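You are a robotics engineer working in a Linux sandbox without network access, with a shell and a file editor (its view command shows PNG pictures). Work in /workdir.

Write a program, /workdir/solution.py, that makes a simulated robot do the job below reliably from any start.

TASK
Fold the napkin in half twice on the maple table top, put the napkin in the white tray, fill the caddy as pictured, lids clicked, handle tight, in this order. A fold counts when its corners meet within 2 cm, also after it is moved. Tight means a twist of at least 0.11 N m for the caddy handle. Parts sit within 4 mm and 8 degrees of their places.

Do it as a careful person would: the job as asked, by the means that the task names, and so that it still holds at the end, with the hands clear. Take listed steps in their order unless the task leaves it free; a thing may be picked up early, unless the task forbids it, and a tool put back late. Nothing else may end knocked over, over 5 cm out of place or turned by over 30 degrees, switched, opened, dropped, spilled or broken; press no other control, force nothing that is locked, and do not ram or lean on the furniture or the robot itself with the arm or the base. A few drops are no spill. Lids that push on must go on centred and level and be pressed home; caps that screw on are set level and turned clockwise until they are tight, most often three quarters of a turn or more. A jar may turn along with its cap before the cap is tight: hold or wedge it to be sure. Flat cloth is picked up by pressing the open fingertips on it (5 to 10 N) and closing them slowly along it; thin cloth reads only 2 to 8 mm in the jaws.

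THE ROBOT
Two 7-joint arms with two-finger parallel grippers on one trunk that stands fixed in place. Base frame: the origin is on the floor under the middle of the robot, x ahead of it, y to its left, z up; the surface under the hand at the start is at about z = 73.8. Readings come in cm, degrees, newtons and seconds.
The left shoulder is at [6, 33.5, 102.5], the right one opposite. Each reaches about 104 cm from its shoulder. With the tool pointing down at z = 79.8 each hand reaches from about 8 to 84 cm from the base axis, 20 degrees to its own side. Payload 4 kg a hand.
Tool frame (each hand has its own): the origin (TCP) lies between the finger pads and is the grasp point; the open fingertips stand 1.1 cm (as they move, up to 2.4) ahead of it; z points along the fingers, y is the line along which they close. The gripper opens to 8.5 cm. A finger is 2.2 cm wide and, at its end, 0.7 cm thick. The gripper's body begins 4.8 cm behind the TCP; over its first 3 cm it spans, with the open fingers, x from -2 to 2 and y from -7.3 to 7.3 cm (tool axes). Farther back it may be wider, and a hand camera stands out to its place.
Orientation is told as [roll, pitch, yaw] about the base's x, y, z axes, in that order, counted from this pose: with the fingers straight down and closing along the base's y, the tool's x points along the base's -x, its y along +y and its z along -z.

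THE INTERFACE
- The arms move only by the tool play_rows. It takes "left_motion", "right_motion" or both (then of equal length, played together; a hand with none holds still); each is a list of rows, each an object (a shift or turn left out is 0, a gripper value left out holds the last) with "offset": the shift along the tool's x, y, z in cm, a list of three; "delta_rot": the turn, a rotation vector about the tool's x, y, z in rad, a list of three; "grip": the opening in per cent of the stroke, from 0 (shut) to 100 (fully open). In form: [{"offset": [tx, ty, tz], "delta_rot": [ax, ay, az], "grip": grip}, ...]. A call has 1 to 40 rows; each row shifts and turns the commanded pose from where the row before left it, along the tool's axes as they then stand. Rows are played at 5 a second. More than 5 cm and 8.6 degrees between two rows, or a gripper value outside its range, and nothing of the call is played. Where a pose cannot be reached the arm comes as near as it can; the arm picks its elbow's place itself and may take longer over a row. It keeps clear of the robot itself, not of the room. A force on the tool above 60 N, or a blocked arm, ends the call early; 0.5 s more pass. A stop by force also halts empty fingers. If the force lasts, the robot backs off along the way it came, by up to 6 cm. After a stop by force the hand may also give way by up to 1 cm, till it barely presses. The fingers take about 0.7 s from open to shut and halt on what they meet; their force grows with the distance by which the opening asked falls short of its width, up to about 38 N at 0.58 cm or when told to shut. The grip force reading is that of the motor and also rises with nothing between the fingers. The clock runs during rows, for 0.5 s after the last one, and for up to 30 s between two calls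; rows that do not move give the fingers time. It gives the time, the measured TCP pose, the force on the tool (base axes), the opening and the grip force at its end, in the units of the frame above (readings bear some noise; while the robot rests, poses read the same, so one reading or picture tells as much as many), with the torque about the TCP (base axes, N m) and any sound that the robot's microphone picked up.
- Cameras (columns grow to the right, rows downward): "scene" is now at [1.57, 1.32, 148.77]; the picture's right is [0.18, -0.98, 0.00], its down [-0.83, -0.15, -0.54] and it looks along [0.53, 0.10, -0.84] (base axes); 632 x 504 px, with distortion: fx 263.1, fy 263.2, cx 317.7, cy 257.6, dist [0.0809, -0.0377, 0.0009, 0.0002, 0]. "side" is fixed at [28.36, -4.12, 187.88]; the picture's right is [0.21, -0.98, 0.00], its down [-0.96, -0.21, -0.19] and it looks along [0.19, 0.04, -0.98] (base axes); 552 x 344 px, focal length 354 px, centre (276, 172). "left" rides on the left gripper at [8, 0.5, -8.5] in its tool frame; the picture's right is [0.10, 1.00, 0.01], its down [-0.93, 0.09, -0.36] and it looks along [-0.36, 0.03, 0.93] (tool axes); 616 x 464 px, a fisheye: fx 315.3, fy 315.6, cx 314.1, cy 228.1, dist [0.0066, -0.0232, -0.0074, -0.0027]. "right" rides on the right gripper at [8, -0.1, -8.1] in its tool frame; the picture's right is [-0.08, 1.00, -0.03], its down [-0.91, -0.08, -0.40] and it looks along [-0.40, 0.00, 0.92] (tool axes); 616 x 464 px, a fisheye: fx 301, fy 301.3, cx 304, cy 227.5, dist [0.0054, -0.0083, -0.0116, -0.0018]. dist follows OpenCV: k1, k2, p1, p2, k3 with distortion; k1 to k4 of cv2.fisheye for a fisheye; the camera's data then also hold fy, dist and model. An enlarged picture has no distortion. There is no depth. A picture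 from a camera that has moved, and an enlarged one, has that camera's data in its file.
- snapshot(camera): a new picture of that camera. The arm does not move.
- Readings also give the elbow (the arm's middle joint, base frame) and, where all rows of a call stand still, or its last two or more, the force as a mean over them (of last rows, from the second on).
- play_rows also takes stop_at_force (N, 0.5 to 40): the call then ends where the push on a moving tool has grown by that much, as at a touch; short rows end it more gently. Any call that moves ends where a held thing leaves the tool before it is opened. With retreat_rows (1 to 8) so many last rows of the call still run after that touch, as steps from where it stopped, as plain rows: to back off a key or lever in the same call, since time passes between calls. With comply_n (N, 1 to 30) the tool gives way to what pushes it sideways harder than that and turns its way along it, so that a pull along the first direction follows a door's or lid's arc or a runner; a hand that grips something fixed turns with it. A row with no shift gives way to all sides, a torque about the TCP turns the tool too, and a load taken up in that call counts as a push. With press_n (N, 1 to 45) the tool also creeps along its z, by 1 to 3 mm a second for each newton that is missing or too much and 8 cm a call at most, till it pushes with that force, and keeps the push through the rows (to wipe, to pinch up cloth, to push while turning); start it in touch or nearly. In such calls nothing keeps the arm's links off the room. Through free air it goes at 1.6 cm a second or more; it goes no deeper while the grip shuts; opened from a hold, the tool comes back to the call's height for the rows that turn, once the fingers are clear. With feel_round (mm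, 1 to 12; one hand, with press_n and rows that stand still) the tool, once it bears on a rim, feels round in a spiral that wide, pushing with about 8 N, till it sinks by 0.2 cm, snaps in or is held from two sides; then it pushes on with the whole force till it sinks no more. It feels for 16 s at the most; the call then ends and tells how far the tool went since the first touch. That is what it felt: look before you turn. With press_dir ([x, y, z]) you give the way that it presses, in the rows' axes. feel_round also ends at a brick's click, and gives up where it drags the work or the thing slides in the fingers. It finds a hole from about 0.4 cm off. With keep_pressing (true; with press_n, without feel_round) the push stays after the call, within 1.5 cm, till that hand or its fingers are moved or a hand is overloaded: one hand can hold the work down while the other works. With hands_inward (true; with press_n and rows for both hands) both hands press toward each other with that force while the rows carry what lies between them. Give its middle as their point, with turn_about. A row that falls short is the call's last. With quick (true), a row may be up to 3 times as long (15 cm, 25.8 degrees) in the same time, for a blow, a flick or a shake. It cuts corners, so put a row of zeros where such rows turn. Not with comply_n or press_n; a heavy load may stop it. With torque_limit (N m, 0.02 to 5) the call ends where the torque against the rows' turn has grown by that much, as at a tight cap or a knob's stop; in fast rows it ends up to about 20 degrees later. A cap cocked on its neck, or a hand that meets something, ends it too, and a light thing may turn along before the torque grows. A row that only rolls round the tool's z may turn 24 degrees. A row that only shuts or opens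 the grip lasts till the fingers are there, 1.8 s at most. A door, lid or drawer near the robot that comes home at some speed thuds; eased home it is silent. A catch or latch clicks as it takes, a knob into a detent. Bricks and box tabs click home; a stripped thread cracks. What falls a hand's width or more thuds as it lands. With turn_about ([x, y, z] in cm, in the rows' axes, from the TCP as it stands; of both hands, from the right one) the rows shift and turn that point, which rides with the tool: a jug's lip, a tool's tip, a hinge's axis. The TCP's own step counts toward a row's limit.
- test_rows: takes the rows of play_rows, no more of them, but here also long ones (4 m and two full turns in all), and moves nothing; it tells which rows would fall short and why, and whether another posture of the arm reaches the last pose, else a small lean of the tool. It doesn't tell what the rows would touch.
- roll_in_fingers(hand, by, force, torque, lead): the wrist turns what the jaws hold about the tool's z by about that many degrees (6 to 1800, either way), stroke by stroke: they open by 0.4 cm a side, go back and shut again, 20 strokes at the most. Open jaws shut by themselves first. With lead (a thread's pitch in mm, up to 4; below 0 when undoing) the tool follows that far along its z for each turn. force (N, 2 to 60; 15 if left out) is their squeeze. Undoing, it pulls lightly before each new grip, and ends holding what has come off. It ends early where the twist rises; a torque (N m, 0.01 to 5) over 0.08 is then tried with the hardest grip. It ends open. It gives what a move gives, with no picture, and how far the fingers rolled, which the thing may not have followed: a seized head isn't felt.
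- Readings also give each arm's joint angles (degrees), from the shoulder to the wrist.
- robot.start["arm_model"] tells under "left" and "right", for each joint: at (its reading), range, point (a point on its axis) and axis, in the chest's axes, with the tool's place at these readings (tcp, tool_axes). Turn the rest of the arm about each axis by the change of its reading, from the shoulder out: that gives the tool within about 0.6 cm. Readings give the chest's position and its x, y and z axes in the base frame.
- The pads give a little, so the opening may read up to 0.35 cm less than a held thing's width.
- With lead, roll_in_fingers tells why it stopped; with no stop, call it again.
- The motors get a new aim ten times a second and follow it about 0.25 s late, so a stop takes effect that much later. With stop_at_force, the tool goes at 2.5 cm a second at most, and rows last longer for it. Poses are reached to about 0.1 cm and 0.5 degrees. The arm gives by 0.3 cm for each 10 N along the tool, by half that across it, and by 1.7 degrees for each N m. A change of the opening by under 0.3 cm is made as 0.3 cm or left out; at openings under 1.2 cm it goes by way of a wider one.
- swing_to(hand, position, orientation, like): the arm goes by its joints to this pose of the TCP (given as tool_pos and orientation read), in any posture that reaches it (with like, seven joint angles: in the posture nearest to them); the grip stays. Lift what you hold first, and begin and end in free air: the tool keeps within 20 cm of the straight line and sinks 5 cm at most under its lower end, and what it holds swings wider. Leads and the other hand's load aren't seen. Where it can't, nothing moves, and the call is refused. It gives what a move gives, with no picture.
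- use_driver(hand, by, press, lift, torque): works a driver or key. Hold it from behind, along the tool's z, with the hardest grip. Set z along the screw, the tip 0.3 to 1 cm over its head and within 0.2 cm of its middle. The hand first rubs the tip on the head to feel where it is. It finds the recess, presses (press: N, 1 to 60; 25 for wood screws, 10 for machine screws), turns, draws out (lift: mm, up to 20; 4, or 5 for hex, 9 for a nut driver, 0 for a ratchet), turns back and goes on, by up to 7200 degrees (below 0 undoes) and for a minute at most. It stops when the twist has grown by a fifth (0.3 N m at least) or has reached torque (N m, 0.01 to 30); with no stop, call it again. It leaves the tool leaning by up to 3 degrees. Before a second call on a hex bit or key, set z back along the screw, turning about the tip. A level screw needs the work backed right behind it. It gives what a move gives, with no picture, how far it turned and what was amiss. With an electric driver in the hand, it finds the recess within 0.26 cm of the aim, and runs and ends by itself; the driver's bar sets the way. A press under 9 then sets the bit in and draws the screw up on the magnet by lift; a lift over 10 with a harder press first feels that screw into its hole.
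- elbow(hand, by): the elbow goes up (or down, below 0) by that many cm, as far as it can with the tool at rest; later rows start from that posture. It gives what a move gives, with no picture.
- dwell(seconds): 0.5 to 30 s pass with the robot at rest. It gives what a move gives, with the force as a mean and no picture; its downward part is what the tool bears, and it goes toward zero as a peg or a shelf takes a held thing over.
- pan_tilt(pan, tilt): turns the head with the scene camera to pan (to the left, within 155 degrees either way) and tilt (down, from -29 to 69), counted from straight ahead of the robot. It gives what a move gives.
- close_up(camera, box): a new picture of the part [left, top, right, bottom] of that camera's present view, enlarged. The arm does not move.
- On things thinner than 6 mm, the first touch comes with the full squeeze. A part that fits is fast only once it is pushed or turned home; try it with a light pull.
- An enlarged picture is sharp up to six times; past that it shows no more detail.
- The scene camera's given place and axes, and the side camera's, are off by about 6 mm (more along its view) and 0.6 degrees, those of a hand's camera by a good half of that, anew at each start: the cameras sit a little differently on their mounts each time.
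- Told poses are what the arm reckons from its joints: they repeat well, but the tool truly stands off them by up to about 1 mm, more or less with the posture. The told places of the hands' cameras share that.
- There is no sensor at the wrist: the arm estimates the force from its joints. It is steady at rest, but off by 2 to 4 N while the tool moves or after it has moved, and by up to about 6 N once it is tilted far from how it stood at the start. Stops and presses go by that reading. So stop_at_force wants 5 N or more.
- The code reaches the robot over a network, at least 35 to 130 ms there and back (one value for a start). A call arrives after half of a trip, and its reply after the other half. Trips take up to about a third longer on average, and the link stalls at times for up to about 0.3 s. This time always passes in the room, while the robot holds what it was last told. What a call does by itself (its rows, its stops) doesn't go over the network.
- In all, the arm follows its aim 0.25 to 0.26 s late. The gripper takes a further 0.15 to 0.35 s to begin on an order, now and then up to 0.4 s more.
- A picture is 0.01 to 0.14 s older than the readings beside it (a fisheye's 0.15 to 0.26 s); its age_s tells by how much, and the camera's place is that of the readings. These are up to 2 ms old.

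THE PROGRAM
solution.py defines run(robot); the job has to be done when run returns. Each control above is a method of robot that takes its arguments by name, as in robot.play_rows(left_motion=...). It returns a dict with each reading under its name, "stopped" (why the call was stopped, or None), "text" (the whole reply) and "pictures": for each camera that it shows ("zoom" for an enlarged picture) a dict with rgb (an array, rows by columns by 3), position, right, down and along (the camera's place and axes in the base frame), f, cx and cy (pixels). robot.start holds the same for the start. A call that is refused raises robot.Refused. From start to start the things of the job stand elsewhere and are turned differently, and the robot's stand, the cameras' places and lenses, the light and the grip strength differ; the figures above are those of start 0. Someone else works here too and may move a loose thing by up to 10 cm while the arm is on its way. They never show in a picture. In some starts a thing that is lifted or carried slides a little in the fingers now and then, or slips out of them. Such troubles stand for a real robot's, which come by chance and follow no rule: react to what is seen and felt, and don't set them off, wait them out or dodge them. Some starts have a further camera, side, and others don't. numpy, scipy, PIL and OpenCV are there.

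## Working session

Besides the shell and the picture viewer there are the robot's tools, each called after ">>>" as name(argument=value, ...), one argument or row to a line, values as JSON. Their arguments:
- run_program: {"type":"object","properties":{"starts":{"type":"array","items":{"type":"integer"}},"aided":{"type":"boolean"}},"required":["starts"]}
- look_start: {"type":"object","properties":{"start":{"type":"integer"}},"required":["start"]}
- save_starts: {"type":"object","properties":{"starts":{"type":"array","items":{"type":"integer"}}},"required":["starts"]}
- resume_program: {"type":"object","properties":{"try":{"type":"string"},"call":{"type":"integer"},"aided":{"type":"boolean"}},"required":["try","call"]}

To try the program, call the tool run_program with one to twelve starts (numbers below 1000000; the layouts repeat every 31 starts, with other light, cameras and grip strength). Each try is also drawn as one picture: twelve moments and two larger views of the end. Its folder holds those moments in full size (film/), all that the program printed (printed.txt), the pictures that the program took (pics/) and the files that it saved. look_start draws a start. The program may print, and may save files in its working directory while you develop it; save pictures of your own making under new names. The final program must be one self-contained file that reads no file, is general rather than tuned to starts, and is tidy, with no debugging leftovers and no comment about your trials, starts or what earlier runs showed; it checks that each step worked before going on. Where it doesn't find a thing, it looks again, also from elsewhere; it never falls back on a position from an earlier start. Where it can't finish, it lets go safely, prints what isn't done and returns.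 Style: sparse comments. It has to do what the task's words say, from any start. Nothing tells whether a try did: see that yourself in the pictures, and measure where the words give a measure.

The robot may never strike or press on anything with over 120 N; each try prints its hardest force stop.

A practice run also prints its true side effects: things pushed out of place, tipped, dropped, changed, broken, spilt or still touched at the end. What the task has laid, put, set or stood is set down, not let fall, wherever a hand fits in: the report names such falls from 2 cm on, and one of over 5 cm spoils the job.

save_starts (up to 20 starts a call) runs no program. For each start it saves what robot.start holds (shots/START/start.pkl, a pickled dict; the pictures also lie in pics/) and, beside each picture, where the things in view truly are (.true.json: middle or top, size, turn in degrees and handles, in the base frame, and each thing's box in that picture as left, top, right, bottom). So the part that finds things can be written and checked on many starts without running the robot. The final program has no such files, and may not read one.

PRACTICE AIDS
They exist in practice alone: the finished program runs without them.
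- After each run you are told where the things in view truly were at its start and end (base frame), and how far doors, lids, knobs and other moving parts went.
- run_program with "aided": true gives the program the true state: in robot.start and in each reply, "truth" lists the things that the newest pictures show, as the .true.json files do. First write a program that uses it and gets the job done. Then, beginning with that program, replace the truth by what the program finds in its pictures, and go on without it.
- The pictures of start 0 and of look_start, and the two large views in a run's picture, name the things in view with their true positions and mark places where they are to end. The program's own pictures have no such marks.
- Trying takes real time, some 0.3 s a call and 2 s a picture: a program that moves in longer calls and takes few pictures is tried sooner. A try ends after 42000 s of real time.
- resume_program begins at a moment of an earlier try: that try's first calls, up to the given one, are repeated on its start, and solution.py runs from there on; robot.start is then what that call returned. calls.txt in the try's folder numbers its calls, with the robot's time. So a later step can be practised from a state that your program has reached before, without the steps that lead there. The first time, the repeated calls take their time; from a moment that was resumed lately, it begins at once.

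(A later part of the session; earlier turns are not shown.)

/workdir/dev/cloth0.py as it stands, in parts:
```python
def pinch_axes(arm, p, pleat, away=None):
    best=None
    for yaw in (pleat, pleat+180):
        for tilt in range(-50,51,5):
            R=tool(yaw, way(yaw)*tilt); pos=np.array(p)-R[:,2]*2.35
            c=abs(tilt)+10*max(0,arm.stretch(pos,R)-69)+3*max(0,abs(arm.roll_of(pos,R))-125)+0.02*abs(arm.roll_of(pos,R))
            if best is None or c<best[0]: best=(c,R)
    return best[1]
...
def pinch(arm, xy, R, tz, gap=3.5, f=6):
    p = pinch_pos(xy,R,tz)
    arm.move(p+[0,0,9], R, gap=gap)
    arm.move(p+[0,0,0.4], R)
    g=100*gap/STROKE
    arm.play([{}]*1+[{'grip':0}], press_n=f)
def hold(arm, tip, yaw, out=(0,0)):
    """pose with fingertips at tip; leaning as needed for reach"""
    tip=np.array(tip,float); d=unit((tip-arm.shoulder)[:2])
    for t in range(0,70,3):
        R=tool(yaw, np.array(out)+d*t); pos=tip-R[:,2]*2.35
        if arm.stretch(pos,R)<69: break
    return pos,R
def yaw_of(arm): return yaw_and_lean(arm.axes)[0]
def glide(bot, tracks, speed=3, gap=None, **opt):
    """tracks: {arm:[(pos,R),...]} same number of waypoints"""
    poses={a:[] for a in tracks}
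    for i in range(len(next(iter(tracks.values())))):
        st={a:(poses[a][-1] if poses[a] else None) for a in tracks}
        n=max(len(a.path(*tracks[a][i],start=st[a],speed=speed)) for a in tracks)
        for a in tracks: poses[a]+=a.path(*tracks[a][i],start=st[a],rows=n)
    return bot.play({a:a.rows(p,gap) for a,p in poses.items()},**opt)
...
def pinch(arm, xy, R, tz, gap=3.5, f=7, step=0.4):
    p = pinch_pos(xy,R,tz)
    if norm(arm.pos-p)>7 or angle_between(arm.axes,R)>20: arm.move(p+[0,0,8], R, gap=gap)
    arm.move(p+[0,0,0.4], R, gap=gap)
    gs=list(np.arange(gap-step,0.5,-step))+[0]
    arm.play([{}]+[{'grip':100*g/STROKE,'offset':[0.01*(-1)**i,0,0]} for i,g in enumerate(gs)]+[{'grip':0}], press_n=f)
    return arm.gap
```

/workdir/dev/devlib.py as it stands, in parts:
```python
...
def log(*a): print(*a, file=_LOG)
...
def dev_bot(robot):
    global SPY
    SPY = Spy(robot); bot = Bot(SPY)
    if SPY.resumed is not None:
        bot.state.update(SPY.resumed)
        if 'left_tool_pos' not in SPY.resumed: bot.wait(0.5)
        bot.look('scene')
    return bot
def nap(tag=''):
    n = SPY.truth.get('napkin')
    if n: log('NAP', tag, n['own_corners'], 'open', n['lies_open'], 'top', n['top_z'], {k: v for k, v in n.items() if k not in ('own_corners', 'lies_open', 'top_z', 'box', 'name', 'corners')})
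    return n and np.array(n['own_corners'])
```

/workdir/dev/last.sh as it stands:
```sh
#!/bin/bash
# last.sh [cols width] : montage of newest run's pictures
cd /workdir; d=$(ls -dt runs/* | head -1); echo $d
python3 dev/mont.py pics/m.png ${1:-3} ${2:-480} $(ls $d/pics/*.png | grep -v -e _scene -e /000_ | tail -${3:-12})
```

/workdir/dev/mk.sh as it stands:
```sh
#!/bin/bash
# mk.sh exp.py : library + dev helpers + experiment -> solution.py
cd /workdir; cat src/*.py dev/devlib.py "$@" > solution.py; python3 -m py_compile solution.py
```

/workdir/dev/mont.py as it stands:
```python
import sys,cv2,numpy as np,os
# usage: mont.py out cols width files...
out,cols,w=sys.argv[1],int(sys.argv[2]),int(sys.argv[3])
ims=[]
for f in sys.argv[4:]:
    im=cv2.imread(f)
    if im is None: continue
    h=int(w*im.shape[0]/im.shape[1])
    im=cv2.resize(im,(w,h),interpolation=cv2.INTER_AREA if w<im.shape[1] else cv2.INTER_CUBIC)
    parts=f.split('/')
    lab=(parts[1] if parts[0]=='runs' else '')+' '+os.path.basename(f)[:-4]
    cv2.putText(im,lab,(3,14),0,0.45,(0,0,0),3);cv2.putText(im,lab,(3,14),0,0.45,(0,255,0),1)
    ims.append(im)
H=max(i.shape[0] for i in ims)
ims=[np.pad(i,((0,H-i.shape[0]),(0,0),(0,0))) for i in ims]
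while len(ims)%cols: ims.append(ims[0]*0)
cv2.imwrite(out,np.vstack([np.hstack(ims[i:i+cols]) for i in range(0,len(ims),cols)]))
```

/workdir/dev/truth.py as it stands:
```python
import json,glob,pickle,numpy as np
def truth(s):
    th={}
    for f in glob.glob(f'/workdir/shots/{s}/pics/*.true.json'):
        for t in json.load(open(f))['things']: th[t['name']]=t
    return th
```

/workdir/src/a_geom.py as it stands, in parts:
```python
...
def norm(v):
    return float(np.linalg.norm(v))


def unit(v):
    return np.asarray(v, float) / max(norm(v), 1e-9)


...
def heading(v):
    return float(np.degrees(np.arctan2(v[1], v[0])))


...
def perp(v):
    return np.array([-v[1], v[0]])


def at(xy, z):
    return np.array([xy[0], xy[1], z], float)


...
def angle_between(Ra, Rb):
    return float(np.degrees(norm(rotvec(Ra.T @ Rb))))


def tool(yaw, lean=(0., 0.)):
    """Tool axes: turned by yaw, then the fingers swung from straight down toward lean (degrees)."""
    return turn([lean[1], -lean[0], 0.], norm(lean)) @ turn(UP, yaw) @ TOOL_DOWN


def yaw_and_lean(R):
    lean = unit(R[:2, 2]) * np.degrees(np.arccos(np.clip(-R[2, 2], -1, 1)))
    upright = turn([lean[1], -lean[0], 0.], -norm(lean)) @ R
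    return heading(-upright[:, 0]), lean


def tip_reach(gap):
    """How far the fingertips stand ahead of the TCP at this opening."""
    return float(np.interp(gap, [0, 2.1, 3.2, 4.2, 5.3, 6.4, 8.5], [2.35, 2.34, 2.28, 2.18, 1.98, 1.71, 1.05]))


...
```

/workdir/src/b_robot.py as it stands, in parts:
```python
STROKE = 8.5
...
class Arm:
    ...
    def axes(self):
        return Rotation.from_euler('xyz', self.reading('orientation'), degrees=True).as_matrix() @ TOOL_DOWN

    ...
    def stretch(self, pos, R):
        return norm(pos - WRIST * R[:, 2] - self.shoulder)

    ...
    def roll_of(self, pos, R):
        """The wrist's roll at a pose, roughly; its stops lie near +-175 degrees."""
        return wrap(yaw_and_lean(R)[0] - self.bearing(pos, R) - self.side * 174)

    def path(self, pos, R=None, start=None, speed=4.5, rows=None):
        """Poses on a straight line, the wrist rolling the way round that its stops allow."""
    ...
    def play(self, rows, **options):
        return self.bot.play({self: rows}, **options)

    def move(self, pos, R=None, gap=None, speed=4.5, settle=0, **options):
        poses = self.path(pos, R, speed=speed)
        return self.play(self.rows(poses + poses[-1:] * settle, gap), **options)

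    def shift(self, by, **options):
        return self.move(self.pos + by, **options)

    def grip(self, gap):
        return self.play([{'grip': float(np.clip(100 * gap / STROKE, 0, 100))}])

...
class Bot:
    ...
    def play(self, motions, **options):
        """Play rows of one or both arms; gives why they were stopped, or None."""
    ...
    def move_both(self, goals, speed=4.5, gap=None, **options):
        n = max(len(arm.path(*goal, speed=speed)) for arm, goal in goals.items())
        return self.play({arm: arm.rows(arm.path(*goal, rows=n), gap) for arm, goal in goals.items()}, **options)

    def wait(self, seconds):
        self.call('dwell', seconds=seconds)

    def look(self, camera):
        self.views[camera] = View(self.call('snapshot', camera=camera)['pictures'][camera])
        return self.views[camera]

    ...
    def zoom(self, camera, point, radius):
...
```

View /workdir/start0/pics/000_scene.png

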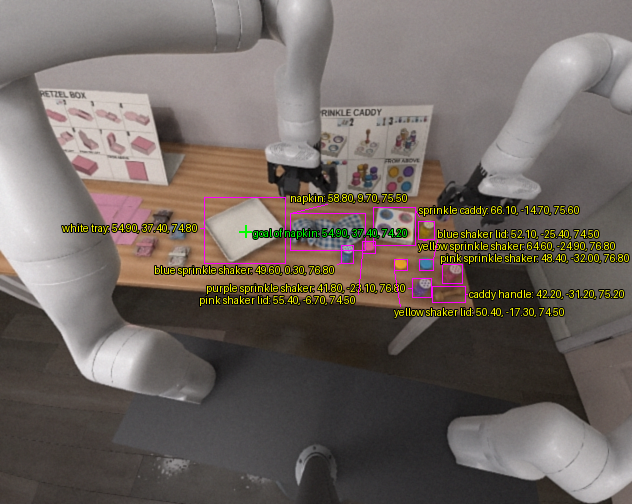

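```bash
cd /workdir && python3 -c "
import sys; sys.path.insert(0,'dev')
from truth import *
for k,v in truth(0).items(): print(v)
"
```

```text
{'name': 'napkin', 'centre': [58.8, 9.7, 75.5], 'corners': [[70.7, -1.1, 73.8], [58.3, 20.8, 76.2], [51.7, 19.1, 73.9], [60.3, -4.7, 74.7]], 'top_z': 80.1, 'own_corners': [[51.7, 19.1, 73.9], [52.2, 12.8, 74.0], [70.7, -1.1, 73.8], [52.4, 11.7, 75.3]], 'lies_open': 0.29, 'box': [184, 229, 362, 329]}
{'name': 'maple table top', 'top': [65.0, 47.8, 73.8], 'size': [166.1, 67.5], 'yaw': -85.0}
{'name': 'tray', 'top': [54.9, 37.4, 74.2], 'size': [20.3, 20.3], 'yaw': -43.0}
{'name': 'sprinkle caddy', 'centre': [66.1, -14.7, 75.6], 'size': [13.0, 13.0, 3.6], 'yaw': 87.0, 'tilt': 0, 'foot_top_z': [73.8, 77.4], 'box': [97, 250, 174, 332]}
{'name': 'pink sprinkle shaker', 'centre': [48.4, -32.0, 76.8], 'size': [3.6, 3.6, 6.0], 'yaw': -78.0, 'tilt': 0, 'foot_top_z': [73.8, 79.8], 'box': [26, 174, 60, 205]}
{'name': 'blue sprinkle shaker', 'centre': [49.6, 0.3, 76.8], 'size': [3.6, 3.6, 6.0], 'yaw': 144.0, 'tilt': 0, 'foot_top_z': [73.8, 79.8], 'box': [190, 194, 228, 234]}
{'name': 'yellow sprinkle shaker', 'centre': [64.6, -24.9, 76.8], 'size': [3.6, 3.6, 6.0], 'yaw': 72.0, 'tilt': 0, 'foot_top_z': [73.8, 79.8], 'box': [66, 264, 101, 303]}
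{'name': 'purple sprinkle shaker', 'centre': [41.8, -23.1, 76.8], 'size': [3.6, 3.6, 6.0], 'yaw': -140.0, 'tilt': 0, 'foot_top_z': [73.8, 79.8], 'box': [51, 134, 92, 168]}
{'name': 'pink shaker lid', 'centre': [55.4, -6.7, 74.5], 'size': [3.9, 3.9, 1.4], 'yaw': -41.0, 'tilt': 0, 'foot_top_z': [73.8, 75.2], 'box': [158, 227, 185, 255]}
{'name': 'blue shaker lid', 'centre': [52.1, -25.4, 74.5], 'size': [3.9, 3.9, 1.4], 'yaw': -132.0, 'tilt': 0, 'foot_top_z': [73.8, 75.2], 'box': [67, 197, 87, 223]}
{'name': 'yellow shaker lid', 'centre': [50.4, -17.3, 74.5], 'size': [3.9, 3.9, 1.4], 'yaw': -33.0, 'tilt': 0, 'foot_top_z': [73.8, 75.2], 'box': [100, 189, 123, 217]}
{'name': 'purple shaker lid', 'centre': [74.0, -31.8, 74.5], 'size': [3.9, 3.9, 1.4], 'yaw': -22.0, 'tilt': 0, 'foot_top_z': [73.8, 75.2], 'box': [68, 300, 87, 322]}
{'name': 'caddy handle', 'centre': [42.2, -31.2, 75.2], 'size': [2.8, 2.8, 9.2], 'yaw': -63.0, 'tilt': 90, 'foot_top_z': [73.8, 76.6], 'box': [30, 130, 68, 173]}
{'name': 'white tray', 'centre': [54.9, 37.4, 74.8], 'size': [21.5, 21.5, 2.0], 'yaw': -43.0, 'tilt': 0, 'foot_top_z': [73.8, 75.8], 'box': [372, 170, 536, 350]}
```

```bash
cd /workdir
ls runs/013_start0/pics runs/014_start0/pics; cat dev/e7.py dev/e6.py
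```

```text
runs/013_start0/pics:
055_scene.json
055_scene.png
057_left.json
057_left.png
058_right.json
058_right.png
062_left.json
062_left.png
063_right.json
063_right.png
066_zoom.json
066_zoom.png

runs/014_start0/pics:
070_scene.json
070_scene.png
075_zoom.json
075_zoom.png
077_zoom.json
077_zoom.png
078_left.json
078_left.png
081_zoom.json
081_zoom.png
082_left.json
082_left.png
087_zoom.json
087_zoom.png
def spread(c): return round(max(norm(a-b) for a in c for b in c),2)
def run(robot):
    bot = dev_bot(robot); L,Rt=bot.arms
    tz=SPY.truth['maple table top']['top'][2]
    c=nap()
    e=unit(c[1,:2]-c[2,:2]); u=-perp(e)
    m=(c[1,:2]+c[2,:2])/2+u*8.2
    R=pinch_axes(Rt,at(m,tz),heading(u))
    pinch(Rt,m,R,tz,gap=4.5)
    bot.zoom('scene',[52,12,75],17); c=nap(); log('ends',(c[:,:2]-Rt.tip[:2])@e)
    y=yaw_of(Rt)
    Rt.move(*hold(Rt,at(m,tz+19),y),speed=2)
    bot.zoom('scene',[52,12,85],17); nap(); bot.look('left')
    s0=m-e*8
    path=[(0,15,0),(3,11.5,5),(8,7,15),(13,3,30),(15,1.5,35)]
    glide(bot,{Rt:[hold(Rt,at(s0+e*s,tz+z),y,-e*l) for s,z,l in path]},speed=1.5)
    bot.zoom('scene',[52,12,75],17); c=nap(); log(spread(c)); bot.look('left')
    Rt.grip(2.0)
    Rt.shift(at(e*4,2),speed=1.5)
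    Rt.move([50,-20,100],tool(y))
    bot.zoom('scene',[52,12,75],14); c=nap(); log(spread(c))
    bot.wait(0.5)
def run(robot):
    bot = dev_bot(robot); L,Rt=bot.arms
    tz=SPY.truth['maple table top']['top'][2]
    c=nap()
    e=unit(c[1,:2]-c[2,:2]); u=-perp(e)
    yl,yr=yaw_of(L),yaw_of(Rt)
    bR=c[2,:2]+0.4*e; bL=bR+29.2*e
    path=[(14.5,13.5),(11,9),(7,4.5),(4.5,1.0)]
    glide(bot,{L:[hold(L,at(bL+u*(s-0.9*(z<5)),tz+z+0.9*(z>5)),yl+5) for s,z in path],Rt:[hold(Rt,at(bR+u*s,tz+z),yr+5) for s,z in path]},speed=1.5)
    nap(); bot.look('left'); bot.look('right')
    bot.move_both({a:(a.pos-at(u,0)*1.5,a.axes) for a in bot.arms},gap=5,speed=0.4)
    nap()
    bot.move_both({a:(a.pos+[0,0,12],a.axes) for a in bot.arms})
    nap(); bot.look('left'); bot.look('right')
    bot.move_both({L:([50,45,100],tool(-160)),Rt:([40,-25,100],tool(180))})
    bot.zoom('scene',[52,12,75],17); nap()
    bot.wait(0.5)
```

```bash
cd /workdir && python3 dev/mont.py pics/m.png 2 616 runs/013_start0/pics/066_zoom.png runs/013_start0/pics/062_left.png runs/013_start0/pics/063_right.png runs/014_start0/pics/077_zoom.png
```

```text
(no output)
```

View /workdir/pics/m.png

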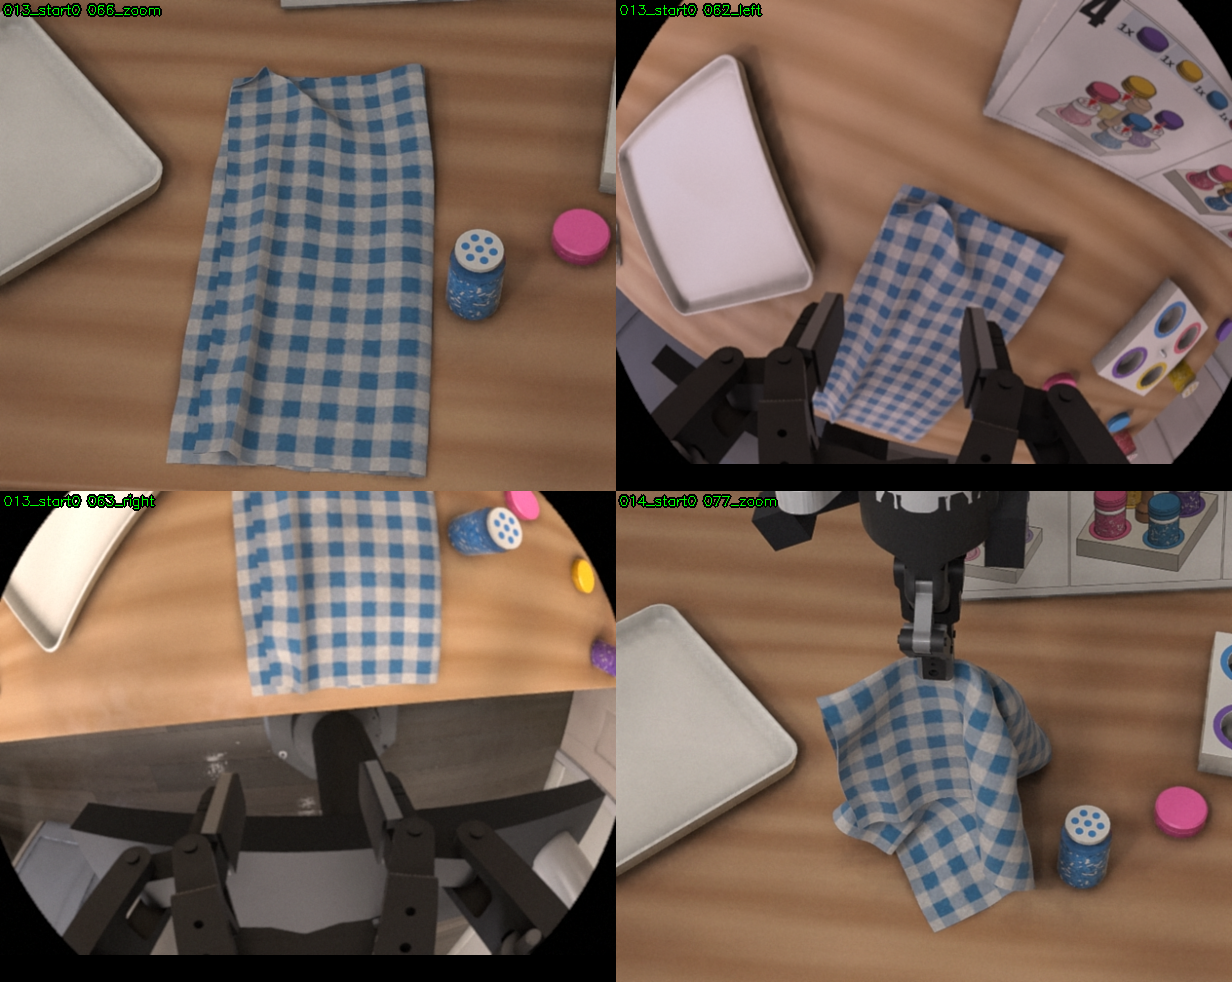

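```bash
cd /workdir && cat > dev/e9.py <<'EOF'
def spread(c): return round(max(norm(a-b) for a in c for b in c),2)
def run(robot):
    bot = dev_bot(robot); L,Rt=bot.arms
    tz=SPY.truth['maple table top']['top'][2]
    c=c0=nap()
    e=unit(c[1,:2]-c[2,:2]); u=-perp(e)
    m=(c[1,:2]+c[2,:2])/2+u*9
    R=pinch_axes(Rt,at(m,tz),heading(u))
    pinch(Rt,m,R,tz,gap=4.8,f=18)
    bot.zoom('scene',[52,12,75],17); c=nap(); log('ends',(c[:,:2]-Rt.tip[:2])@e, 'moved',(c-c0)[:,:2]@e)
    y=yaw_of(Rt)
    Rt.move(*hold(Rt,at(m,tz+9),y),speed=2)
    bot.zoom('scene',[52,12,80],17); nap()
    Rt.move(*hold(Rt,at(m,tz+19),y),speed=2)
    bot.zoom('scene',[52,12,85],17); nap(); bot.look('left')
    s0=m-e*8
    path=[(0,15,0),(3,11.5,5),(8,7,15),(13,3,30),(15,1.5,35)]
    glide(bot,{Rt:[hold(Rt,at(s0+e*s,tz+z),y,-e*l) for s,z,l in path]},speed=1.5)
    bot.zoom('scene',[52,12,75],17); c=nap(); log(spread(c))
    Rt.grip(2.0)
    Rt.shift(at(e*4,2),speed=1.5)
    Rt.move([50,-20,100],tool(y))
    bot.zoom('scene',[52,12,75],14); c=nap(); log(spread(c))
    bot.wait(0.5)
EOF
dev/mk.sh dev/cloth0.py dev/e9.py
```

```text
(no output)
```

>>> resume_program(
  try="013_start0",
  call=51,
  aided=true,
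)

```text
start 0: the program ran to its end; ended at 105 s after 17 calls; force stops 0; side effects: none; picture: runs/016_start0/film.png
truly, at the start (base frame, cm): napkin middle [58.8, 9.7, 75.5], its own corners [[51.7, 19.1, 73.9], [52.2, 12.8, 74.0], [70.7, -1.1, 73.8], [52.4, 11.7, 75.3]], 29% lying open; maple table top top [65.0, 47.8, 73.8], turned -85.0 degrees; tray top [54.9, 37.4, 74.2], turned -43.0 degrees; sprinkle caddy middle [66.1, -14.7, 75.6], turned 87.0 degrees; pink sprinkle shaker middle [48.4, -32.0, 76.8], turned -78.0 degrees; blue sprinkle shaker middle [49.6, 0.3, 76.8], turned 144.0 degrees; yellow sprinkle shaker middle [64.6, -24.9, 76.8], turned 72.0 degrees; purple sprinkle shaker middle [41.8, -23.1, 76.8], turned -140.0 degrees; pink shaker lid middle [55.4, -6.7, 74.5], turned -41.0 degrees; blue shaker lid middle [52.1, -25.4, 74.5], turned -132.0 degrees; yellow shaker lid middle [50.4, -17.3, 74.5], turned -33.0 degrees; purple shaker lid middle [74.0, -31.8, 74.5], turned -22.0 degrees; caddy handle middle [42.2, -31.2, 75.2], turned -63.0 degrees; white tray middle [54.9, 37.4, 74.8], turned -43.0 degrees
truly, at the end (base frame, cm): napkin middle [52.5, 9.2, 75.5], its own corners [[48.3, 14.4, 74.2], [58.7, 11.1, 73.8], [42.5, 7.8, 73.8], [45.3, 16.8, 73.8]], 23% lying open; maple table top top [65.0, 47.8, 73.8], turned -85.0 degrees; tray top [54.9, 37.4, 74.2], turned -43.0 degrees; sprinkle caddy middle [66.1, -14.7, 75.6], turned 87.0 degrees; pink sprinkle shaker middle [48.4, -32.0, 76.8], turned -78.0 degrees; blue sprinkle shaker middle [49.6, 0.3, 76.8], turned 144.0 degrees; yellow sprinkle shaker middle [64.6, -24.9, 76.8], turned 72.0 degrees; purple sprinkle shaker middle [41.8, -23.1,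 76.8], turned -140.0 degrees; pink shaker lid middle [55.4, -6.7, 74.5], turned -41.0 degrees; blue shaker lid middle [52.1, -25.4, 74.5], turned -132.0 degrees; yellow shaker lid middle [50.4, -17.3, 74.5], turned -33.0 degrees; purple shaker lid middle [74.0, -31.8, 74.5], turned -22.0 degrees; caddy handle middle [42.2, -31.2, 75.2], turned -63.0 degrees; white tray middle [54.9, 37.4, 74.8], turned -43.0 degrees; white pack middle [39.8, 54.5, 74.8], turned -83.0 degrees; blue pack middle [50.0, 59.4, 74.8], turned -77.0 degrees
```

```bash
cd /workdir && cut -c1-200 runs/016_start0/log.txt | grep -v -e close_up -e snapshot; dev/last.sh 3 420
```

```text
NAP  [[64.5, 19.6, 75.3], [66.5, 20.2, 73.8], [34.9, 17.9, 73.8], [35.7, 16.3, 73.9]] open 0.5 top 75.4 {'centre': [51.8, 11.5, 74.0]}
  #2 play_rows  r1.9 t79.0 R [51.4, 10.08, 83.96] [-0.5, -0.5, -85.7] F[-0.4, 1.5, -0.2] g4.73 j[23, 65, -57, 58, 51, 79, 25] 
  #3 play_rows  r1.0 t80.0 R [51.39, 10.11, 76.7] [0.3, 0.4, -85.8] F[-0.2, 1.6, -0.9] g4.73 j[22, 70, -56, 63, 55, 71, 21] 
  #4 play_rows {'press_n': 18} r40.0 t88.4 R [51.47, 10.43, 76.28] [0.6, 1.0, -86.0] F[-1.0, 1.3, 18.6] g0.81 j[22, 70, -55, 63, 55, 70, 21] 
NAP  [[63.5, 18.9, 75.3], [65.5, 19.5, 73.8], [36.3, 17.4, 73.8], [37.4, 16.3, 73.9]] open 0.43 top 77.4 {'centre': [51.9, 11.5, 74.2]}
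ends [ 12.59  14.63 -14.65 -13.63] moved [-1.05 -1.05  1.36  1.7 ]
  #6 play_rows  r6.9 t90.3 R [51.3, 9.83, 83.8] [-0.2, -0.5, -86.0] F[-0.7, 0.7, -0.7] g0.2 j[23, 65, -56, 59, 50, 78, 24] 
NAP  [[62.1, 19.6, 75.5], [65.2, 19.2, 73.8], [36.6, 16.9, 73.8], [41.5, 17.3, 74.3]] open 0.4 top 82.9 {'centre': [52.1, 11.5, 75.7]}
  #8 play_rows  r7.0 t92.4 R [51.43, 10.06, 95.19] [0.0, -0.3, -85.9] F[-1.3, 0.9, -0.5] g0.2 j[26, 58, -58, 48, 47, 92, 29] 
NAP  [[52.4, 17.4, 77.1], [58.1, 11.1, 73.8], [43.4, 7.5, 73.8], [48.3, 15.6, 78.9]] open 0.14 top 94.2 {'centre': [51.4, 9.6, 82.6]}
  #11 play_rows  r17.2 t98.7 R [58.78, 9.95, 77.5] [-10.9, 17.5, -87.9] F[-0.6, 2.4, -0.5] g0.2 j[14, 80, -65, 43, 44, 76, 46] 
NAP  [[48.3, 14.4, 74.2], [58.7, 11.1, 73.8], [42.5, 7.8, 73.8], [45.8, 16.9, 73.8]] open 0.22 top 79.9 {'centre': [52.7, 9.3, 75.6]}
16.53
  #13 play_rows  r3.2 t100.1 R [58.78, 9.95, 77.5] [-10.9, 17.5, -87.9] F[-0.4, 2.4, -0.7] g2.0 j[14, 80, -65, 43, 44, 76, 46] 
  #14 play_rows  r2.3 t101.4 R [62.73, 10.27, 79.48] [-11.0, 17.5, -87.8] F[1.3, 1.1, -0.2] g2.0 j[21, 82, -64, 22, 43, 86, 54] 
  #15 play_rows  r1.6 t103.9 R [50.05, -20.02, 100.1] [0.1, 0.1, -86.1] F[-0.3, 1.0, -0.3] g2.0 j[-24, 42, -75, 85, 40, 83, 42] 
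NAP  [[48.3, 14.4, 74.2], [58.7, 11.1, 73.8], [42.5, 7.8, 73.8], [45.3, 16.8, 73.8]] open 0.23 top 79.9 {'centre': [52.5, 9.2, 75.5]}
16.53
  #17 dwell {'seconds': 0.5} r0.6 t105.2  
runs/016_start0
```

View /workdir/pics/m.png

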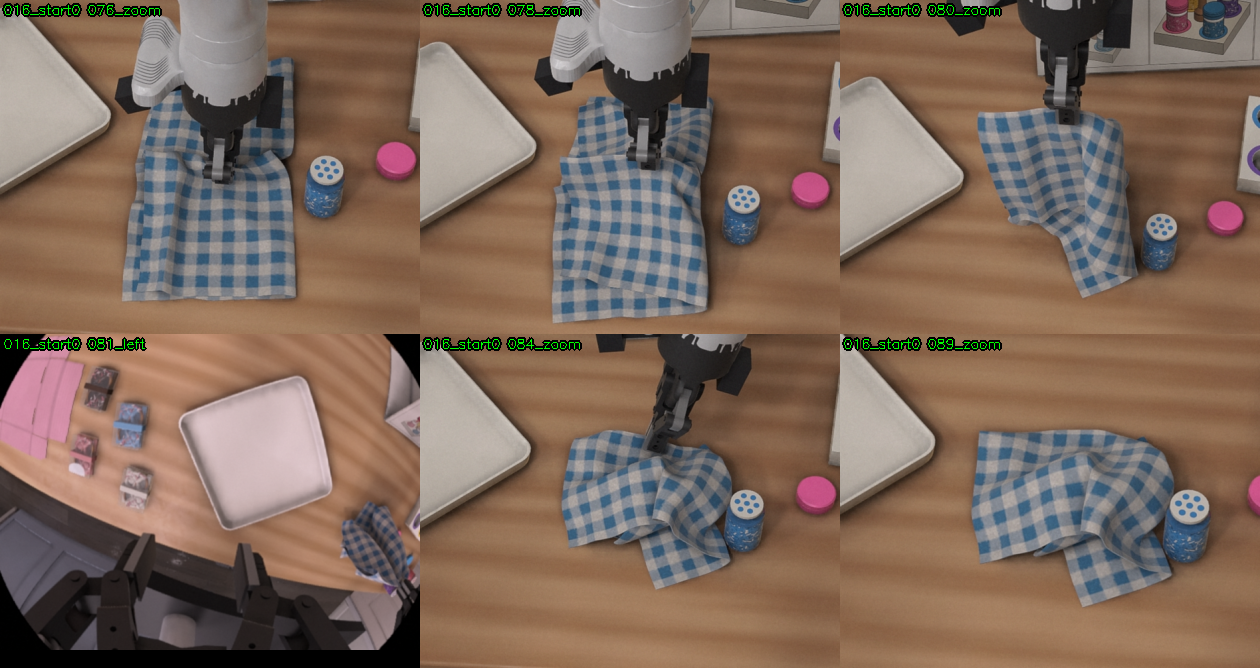

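```bash
cd /workdir && cat >> dev/cloth0.py <<'EOF'
def spread(c): return round(max(norm(a-b) for a in c for b in c),2)
def pinch2(bot, spots, tz, gap=7, f=9, step=0.8):
    """spots {arm:(xy,R)}"""
    ps={a:(at(xy,tz+1.1*abs(R[2,0]))-R[:,2]*tip_reach(gap),R) for a,(xy,R) in spots.items()}
    if any(norm(a.pos-p)>7 or angle_between(a.axes,R)>20 for a,(p,R) in ps.items()):
        bot.move_both({a:(p+[0,0,8],R) for a,(p,R) in ps.items()},gap=gap)
    bot.move_both({a:(p+[0,0,0.5],R) for a,(p,R) in ps.items()},gap=gap)
    for a in spots:
        for _ in range(6):
            gs=list(np.arange(a.gap-step,0.5,-step))+[0]
            if not a.play([{}]+[{'grip':100*g/STROKE,'offset':[0.01*(-1)**i,0,0]} for i,g in enumerate(gs)]+[{'grip':0}], press_n=f): break
        a.play([{'grip':0},{},{}],press_n=2)
    return [a.gap for a in spots]
EOF
sed -i 's/    pinch(Rt,m,R,tz,gap=4.8,f=18)/    pinch2(bot,{Rt:(m,R)},tz,gap=8,f=10)/' dev/e9.py; dev/mk.sh dev/cloth0.py dev/e9.py
```

```text
(no output)
```

>>> resume_program(
  try="013_start0",
  call=51,
  aided=true,
)

```text
start 0: the program ran to its end; ended at 105 s after 18 calls; force stops 0; side effects: none; picture: runs/017_start0/film.png
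truly, at the start (base frame, cm): napkin middle [58.8, 9.7, 75.5], its own corners [[51.7, 19.1, 73.9], [52.2, 12.8, 74.0], [70.7, -1.1, 73.8], [52.4, 11.7, 75.3]], 29% lying open; maple table top top [65.0, 47.8, 73.8], turned -85.0 degrees; tray top [54.9, 37.4, 74.2], turned -43.0 degrees; sprinkle caddy middle [66.1, -14.7, 75.6], turned 87.0 degrees; pink sprinkle shaker middle [48.4, -32.0, 76.8], turned -78.0 degrees; blue sprinkle shaker middle [49.6, 0.3, 76.8], turned 144.0 degrees; yellow sprinkle shaker middle [64.6, -24.9, 76.8], turned 72.0 degrees; purple sprinkle shaker middle [41.8, -23.1, 76.8], turned -140.0 degrees; pink shaker lid middle [55.4, -6.7, 74.5], turned -41.0 degrees; blue shaker lid middle [52.1, -25.4, 74.5], turned -132.0 degrees; yellow shaker lid middle [50.4, -17.3, 74.5], turned -33.0 degrees; purple shaker lid middle [74.0, -31.8, 74.5], turned -22.0 degrees; caddy handle middle [42.2, -31.2, 75.2], turned -63.0 degrees; white tray middle [54.9, 37.4, 74.8], turned -43.0 degrees
truly, at the end (base frame, cm): napkin middle [53.7, 11.6, 74.4], its own corners [[50.7, 18.8, 73.8], [45.8, 18.1, 73.8], [44.4, 18.1, 73.8], [45.6, 16.8, 74.8]], 26% lying open; maple table top top [65.0, 47.8, 73.8], turned -85.0 degrees; tray top [54.9, 37.4, 74.2], turned -43.0 degrees; sprinkle caddy middle [66.1, -14.7, 75.6], turned 87.0 degrees; pink sprinkle shaker middle [48.4, -32.0, 76.8], turned -78.0 degrees; blue sprinkle shaker middle [49.6, 0.3, 76.8], turned 144.0 degrees; yellow sprinkle shaker middle [64.6, -24.9, 76.8], turned 72.0 degrees; purple sprinkle shaker middle [41.8, -23.1, 76.8], turned -140.0 degrees; pink shaker lid middle [55.4, -6.7, 74.5], turned -41.0 degrees; blue shaker lid middle [52.1, -25.4, 74.5], turned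 -132.0 degrees; yellow shaker lid middle [50.4, -17.3, 74.5], turned -33.0 degrees; purple shaker lid middle [74.0, -31.8, 74.5], turned -22.0 degrees; caddy handle middle [42.2, -31.2, 75.2], turned -63.0 degrees; white tray middle [54.9, 37.4, 74.8], turned -43.0 degrees; white pack middle [39.8, 54.5, 74.8], turned -83.0 degrees; blue pack middle [50.0, 59.4, 74.8], turned -77.0 degrees
```

```bash
cd /workdir && cat > dev/lg.sh <<'EOF'
#!/bin/bash
cd /workdir; d=$(ls -dt runs/* | head -1); cut -c1-${1:-190} $d/log.txt | grep -v -e close_up -e snapshot | sed -e 's/ j\[[^]]*\]//g' -e "s/{'centre.*//"
EOF
chmod +x dev/lg.sh; dev/lg.sh; dev/last.sh 3 420
```

```text
NAP  [[64.5, 19.6, 75.3], [66.5, 20.2, 73.8], [34.9, 17.9, 73.8], [35.7, 16.3, 73.9]] open 0.5 top 75.4 
  #2 play_rows  r2.4 t79.9 R [51.38, 9.96, 82.98] [-0.3, 0.0, -85.9] F[-0.7, 1.4, -0.6] g8.0 
  #3 play_rows  r0.9 t81.0 R [51.39, 10.12, 75.45] [0.0, -0.2, -85.9] F[0.4, 1.8, -1.6] g8.0 
  #4 play_rows {'press_n': 10} r25.2 t88.1 R [51.64, 10.31, 76.28] [0.5, 0.2, -86.0] F[2.1, 2.9, 9.2] g0.84 
  #5 play_rows {'press_n': 2} r6.2 t89.3 R [51.47, 10.17, 76.3] [0.3, 0.0, -86.0] F[1.6, 2.3, 2.6] g0.81 
NAP  [[61.5, 19.1, 75.3], [63.4, 19.6, 73.8], [38.1, 18.0, 73.8], [40.2, 17.6, 73.9]] open 0.38 top 78.7 
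ends [ 10.64  12.57 -12.78 -10.71] moved [-3.03 -3.14  3.2   4.58]
  #7 play_rows  r8.7 t91.0 R [51.3, 10.0, 84.88] [-0.2, 0.0, -85.9] F[-0.7, 0.9, -1.4] g0.81 
NAP  [[56.9, 18.5, 75.5], [58.5, 18.8, 73.8], [42.1, 16.2, 73.8], [43.9, 15.6, 73.9]] open 0.24 top 84.8 
  #9 play_rows  r7.3 t93.0 R [51.29, 10.15, 95.14] [-0.2, -0.1, -85.9] F[0.0, 1.9, -0.4] g0.81 
NAP  [[52.5, 18.9, 81.2], [50.8, 17.5, 79.1], [49.2, 16.7, 78.4], [49.2, 15.4, 80.3]] open 0.09 top 95.0 
  #12 play_rows  r19.9 t98.3 R [58.87, 9.92, 77.41] [-10.6, 17.3, -87.8] F[0.4, 1.1, -0.4] g0.75 
NAP  [[50.8, 18.9, 73.9], [45.8, 18.1, 73.8], [44.4, 18.1, 73.8], [45.6, 16.8, 74.8]] open 0.22 top 78.4 
6.45
  #14 play_rows  r4.2 t99.8 R [58.92, 9.88, 77.45] [-10.5, 17.2, -87.8] F[0.5, 1.2, -0.2] g1.97 
  #15 play_rows  r2.9 t101.2 R [62.88, 10.18, 79.38] [-10.9, 17.3, -87.8] F[0.2, 1.4, -1.5] g1.97 
  #16 play_rows  r1.4 t103.8 R [50.05, -20.08, 100.08] [0.4, 0.2, -85.7] F[0.6, 1.1, 0.0] g1.97 
NAP  [[50.7, 18.8, 73.8], [45.8, 18.1, 73.8], [44.4, 18.1, 73.8], [45.6, 16.8, 74.8]] open 0.26 top 77.5 
6.34
  #18 dwell {'seconds': 0.5} r0.6 t105.1  
runs/017_start0
```

View /workdir/pics/m.png

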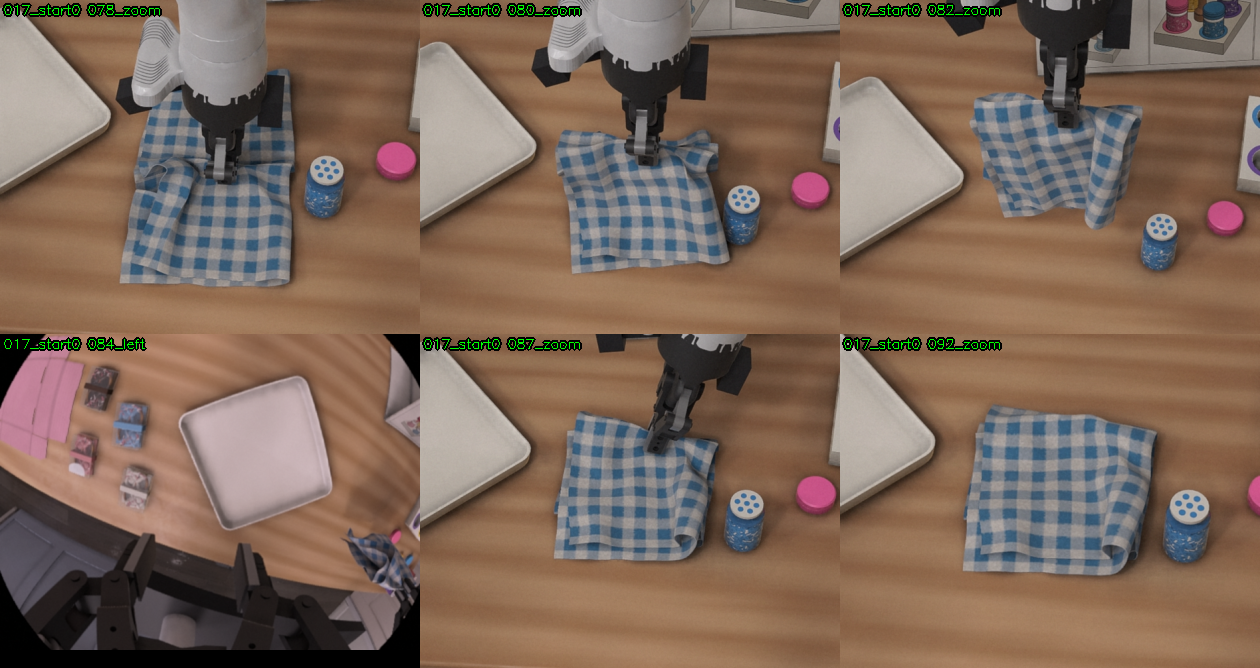

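```bash
cd /workdir
cat runs/012_start0/log.txt | tail -8 | cut -c1-330; cat dev/e5.py
```

```text
  #9 snapshot {'camera': 'left'} r0.9 t  
  #10 snapshot {'camera': 'right'} r1.1 t  
  #11 play_rows  r10.5 t61.5 L [66.79, 7.05, 94.18] [2.0, 2.4, -159.7] F[-0.7, 0.4, -1.3] g0.12 j[18, 53, -17, 44, 14, 82, -50] R [37.65, 6.92, 94.1] [-0.2, 0.2, -179.8] F[-2.3, 2.6, -1.7] g0.17 j[26, 40, -46, 82, 29, 70, -74] 
  #12 close_up {'camera': 'side', 'box': [108, 66, 360, 223]} r0.9 t  
NAP  [[65.2, 7.7, 91.6], [66.8, 20.3, 73.8], [35.1, 17.3, 73.8], [37.5, 7.8, 90.4]] open 0.41 top 93.0 {'centre': [52.6, 9.6, 80.8]}
  #13 snapshot {'camera': 'left'} r1.0 t  
  #14 snapshot {'camera': 'right'} r0.9 t  
  #15 dwell {'seconds': 0.5} r2.7 t63.0  
def run(robot):
    bot = dev_bot(robot); L,Rt=bot.arms
    tz=SPY.truth['maple table top']['top'][2]
    for (along,inset,gap,f,nrow) in [(2.6,1.3,3.0,7,1),(2.2,1.2,2.4,7,1),(1.9,1.1,1.8,10,1),(2.2,0.6,2.4,7,1),(2.6,1.3,3.0,7,3)]:
        c=nap()
        e=unit(c[2,:2]-c[3,:2]); n=perp(e)
        if n@(c[0,:2]-c[3,:2])<0: n=-n
        D=c[3,:2]+e*along+n*inset
        R=pinch_axes(Rt,at(D,tz),heading(n))
        p=pinch_pos(D,R,tz)
        if norm(Rt.pos-p)>8: Rt.move(p+[0,0,6],R,gap=gap)
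        Rt.move(p+[0,0,0.4],R,gap=gap,speed=2)
        Rt.play([{}]+[{'grip':g} for g in np.linspace(100*gap/8.5,0,nrow+1)[1:]],press_n=f)
        g0=Rt.gap
        Rt.shift([0,0,3]); bot.look('right'); c=nap()
        log('TRIAL',(along,inset,gap,f,nrow),g0,Rt.gap,'corner rel tip',(c[3]-Rt.tip)@np.array([at(e,0),at(n,0),UP]).T)
        Rt.move(p+[0,0,0.5]); Rt.grip(gap+1); Rt.shift([0,0,4]); bot.look('right')
```

```bash
cd /workdir && cat >> dev/cloth0.py <<'EOF'
def pinch3(bot, spots, tz, gap=7, f=9, step=0.8):
    ps={a:(at(xy,tz+1.1*abs(R[2,0]))-R[:,2]*tip_reach(gap),R) for a,(xy,R) in spots.items()}
    if any(norm(a.pos-p)>7 or angle_between(a.axes,R)>20 for a,(p,R) in ps.items()):
        bot.move_both({a:(p+[0,0,8],R) for a,(p,R) in ps.items()},gap=gap)
    bot.move_both({a:(p+[0,0,0.5],R) for a,(p,R) in ps.items()},gap=gap)
    for _ in range(6):
        gs=list(np.arange(max(a.gap for a in spots)-step,0.5,-step))+[0]
        rows=[{}]+[{'grip':100*g/STROKE,'offset':[0.01*(-1)**i,0,0]} for i,g in enumerate(gs)]+[{'grip':0}]
        if not bot.play({a:rows for a in spots}, press_n=f): break
    return [a.gap for a in spots]
def line_axes(arm,p,out,least=0):
    """tool x along +-out; leaning so the wrist is displaced toward out by at least `least`"""
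    best=None
    for yaw in (heading(out), heading(out)+180):
        for tilt in range(-50,51,5):
            if least and tilt<least: continue
            R=tool(yaw, -out*tilt); pos=np.array(p)-R[:,2]*2.35
            c=abs(tilt)+10*max(0,arm.stretch(pos,R)-69)+3*max(0,abs(arm.roll_of(pos,R))-135)+0.02*abs(arm.roll_of(pos,R))+(30 if least and R[:2,0]@out<0 else 0)
            if best is None or c<best[0]: best=(c,R)
    return best[1]
def carry(arm,tip,R0,extra=(0,0)):
    y,l=yaw_and_lean(R0); return hold(arm,tip,y,l+np.array(extra))
def lay(bot,base,Rs,d,path,tz,speed=1.5):
    glide(bot,{a:[carry(a,at(base[a]+d*s,tz+z),Rs[a],-d*l) for s,z,l in path] for a in base},speed=speed)
def look(bot,c,r=17):
    bot.zoom('scene',c,r); c=nap(); return c
EOF
cat > dev/e10.py <<'EOF'
def run(robot):
    bot = dev_bot(robot); L,Rt=bot.arms
    tz=SPY.truth['maple table top']['top'][2]
    Rs={a:a.axes for a in bot.arms}; d=np.array([0,1.])
    base={a:np.array([a.tip[0],3.5]) for a in bot.arms}
    lay(bot,base,Rs,d,[(8,28,0),(8,33,0),(0,33,0),(0,31,0),(4,26,0),(31,4,20)],tz,2)
    bot.play({a:[{'grip':50}] for a in bot.arms})
    bot.move_both({a:(a.pos+[0,3,12],a.axes) for a in bot.arms})
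    c=look(bot,[52,18,75],20)
    p=np.array(SPY.truth['blue sprinkle shaker']['centre'])
    Rt.move(p+[0,0,12],tool(-90),gap=7); Rt.move(p+[0,0,1]); Rt.grip(3); Rt.shift([0,0,9]); Rt.move([40,-14,p[2]+10]); Rt.shift([0,0,-8.95]); Rt.grip(7); Rt.shift([0,0,12])
    e=unit(c[1,:2]-c[2,:2]); u=perp(e)
    spots={L:c[1,:2]+u*16-e*2,Rt:c[2,:2]+u*16+e*2}
    Rs={L:line_axes(L,at(spots[L],tz),e),Rt:line_axes(Rt,at(spots[Rt],tz),-e)}
    pinch3(bot,{a:(spots[a],Rs[a]) for a in spots},tz,gap=5,f=7,step=0.6)
    c=look(bot,[52,18,75],20)
    base={L:np.array([54+14.1,-1]),Rt:np.array([54-14.1,-1])}
    lay(bot,spots,Rs,d,[(0,19,0)],tz,2)
    c=look(bot,[52,18,85],20)
    lay(bot,base,Rs,d,[(0,18,0),(1,14,0),(6,10,5),(12,6,15),(17,3,30),(19,1.5,35)],tz)
    c=look(bot,[52,10,75],20); log('pairs',norm(c[0]-c[1]),norm(c[2]-c[3]))
    bot.play({a:[{'grip':25}] for a in bot.arms})
    bot.move_both({a:(a.pos-4*a.axes[:,2],a.axes) for a in bot.arms},speed=1.5)
    bot.move_both({L:([52,40,95],tool(-90)),Rt:([45,-20,95],tool(90))})
    c=look(bot,[52,10,75],20); log('pairs',norm(c[0]-c[1]),norm(c[2]-c[3]))
    bot.wait(0.5)
EOF
dev/mk.sh dev/cloth0.py dev/e10.py
```

```text
(no output)
```

>>> resume_program(
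  try="012_start0",
  call=40,
  aided=true,
)

```text
start 0: the program ran to its end; ended at 144 s after 27 calls; force stops 0; side effects: none; picture: runs/018_start0/film.png
truly, at the start (base frame, cm): napkin middle [58.8, 9.7, 75.5], its own corners [[51.7, 19.1, 73.9], [52.2, 12.8, 74.0], [70.7, -1.1, 73.8], [52.4, 11.7, 75.3]], 29% lying open; maple table top top [65.0, 47.8, 73.8], turned -85.0 degrees; tray top [54.9, 37.4, 74.2], turned -43.0 degrees; sprinkle caddy middle [66.1, -14.7, 75.6], turned 87.0 degrees; pink sprinkle shaker middle [48.4, -32.0, 76.8], turned -78.0 degrees; blue sprinkle shaker middle [49.6, 0.3, 76.8], turned 144.0 degrees; yellow sprinkle shaker middle [64.6, -24.9, 76.8], turned 72.0 degrees; purple sprinkle shaker middle [41.8, -23.1, 76.8], turned -140.0 degrees; pink shaker lid middle [55.4, -6.7, 74.5], turned -41.0 degrees; blue shaker lid middle [52.1, -25.4, 74.5], turned -132.0 degrees; yellow shaker lid middle [50.4, -17.3, 74.5], turned -33.0 degrees; purple shaker lid middle [74.0, -31.8, 74.5], turned -22.0 degrees; caddy handle middle [42.2, -31.2, 75.2], turned -63.0 degrees; white tray middle [54.9, 37.4, 74.8], turned -43.0 degrees
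truly, at the end (base frame, cm): napkin middle [52.9, 21.9, 74.5], its own corners [[70.6, 32.3, 76.3], [66.1, 8.9, 73.8], [34.3, 10.4, 73.8], [40.4, 37.7, 75.8]], 81% lying open; maple table top top [65.0, 47.8, 73.8], turned -85.0 degrees; tray top [55.4, 34.5, 74.2], turned -45.0 degrees; sprinkle caddy middle [66.1, -14.7, 75.6], turned 87.0 degrees; pink sprinkle shaker middle [48.4, -32.0, 76.8], turned -78.0 degrees; blue sprinkle shaker middle [40.0, -13.8, 76.8], turned 145.0 degrees; yellow sprinkle shaker middle [64.6, -24.9, 76.8], turned 72.0 degrees; purple sprinkle shaker middle [41.8, -23.1, 76.8], turned -140.0 degrees; pink shaker lid middle [55.4, -6.7, 74.5], turned -41.0 degrees; blue shaker lid middle [52.1, -25.4, 74.5], turned -132.0 degrees; yellow shaker lid middle [50.4, -17.3, 74.5], turned -33.0 degrees; purple shaker lid middle [74.0, -31.8, 74.5], turned -22.0 degrees; caddy handle middle [42.2, -31.2, 75.2], turned -63.0 degrees; white tray middle [55.4, 34.5, 74.8], turned -45.0 degrees; white pack middle [39.8, 54.5, 74.8], turned -83.0 degrees; blue pack middle [50.0, 59.4, 74.8], turned -77.0 degrees
```

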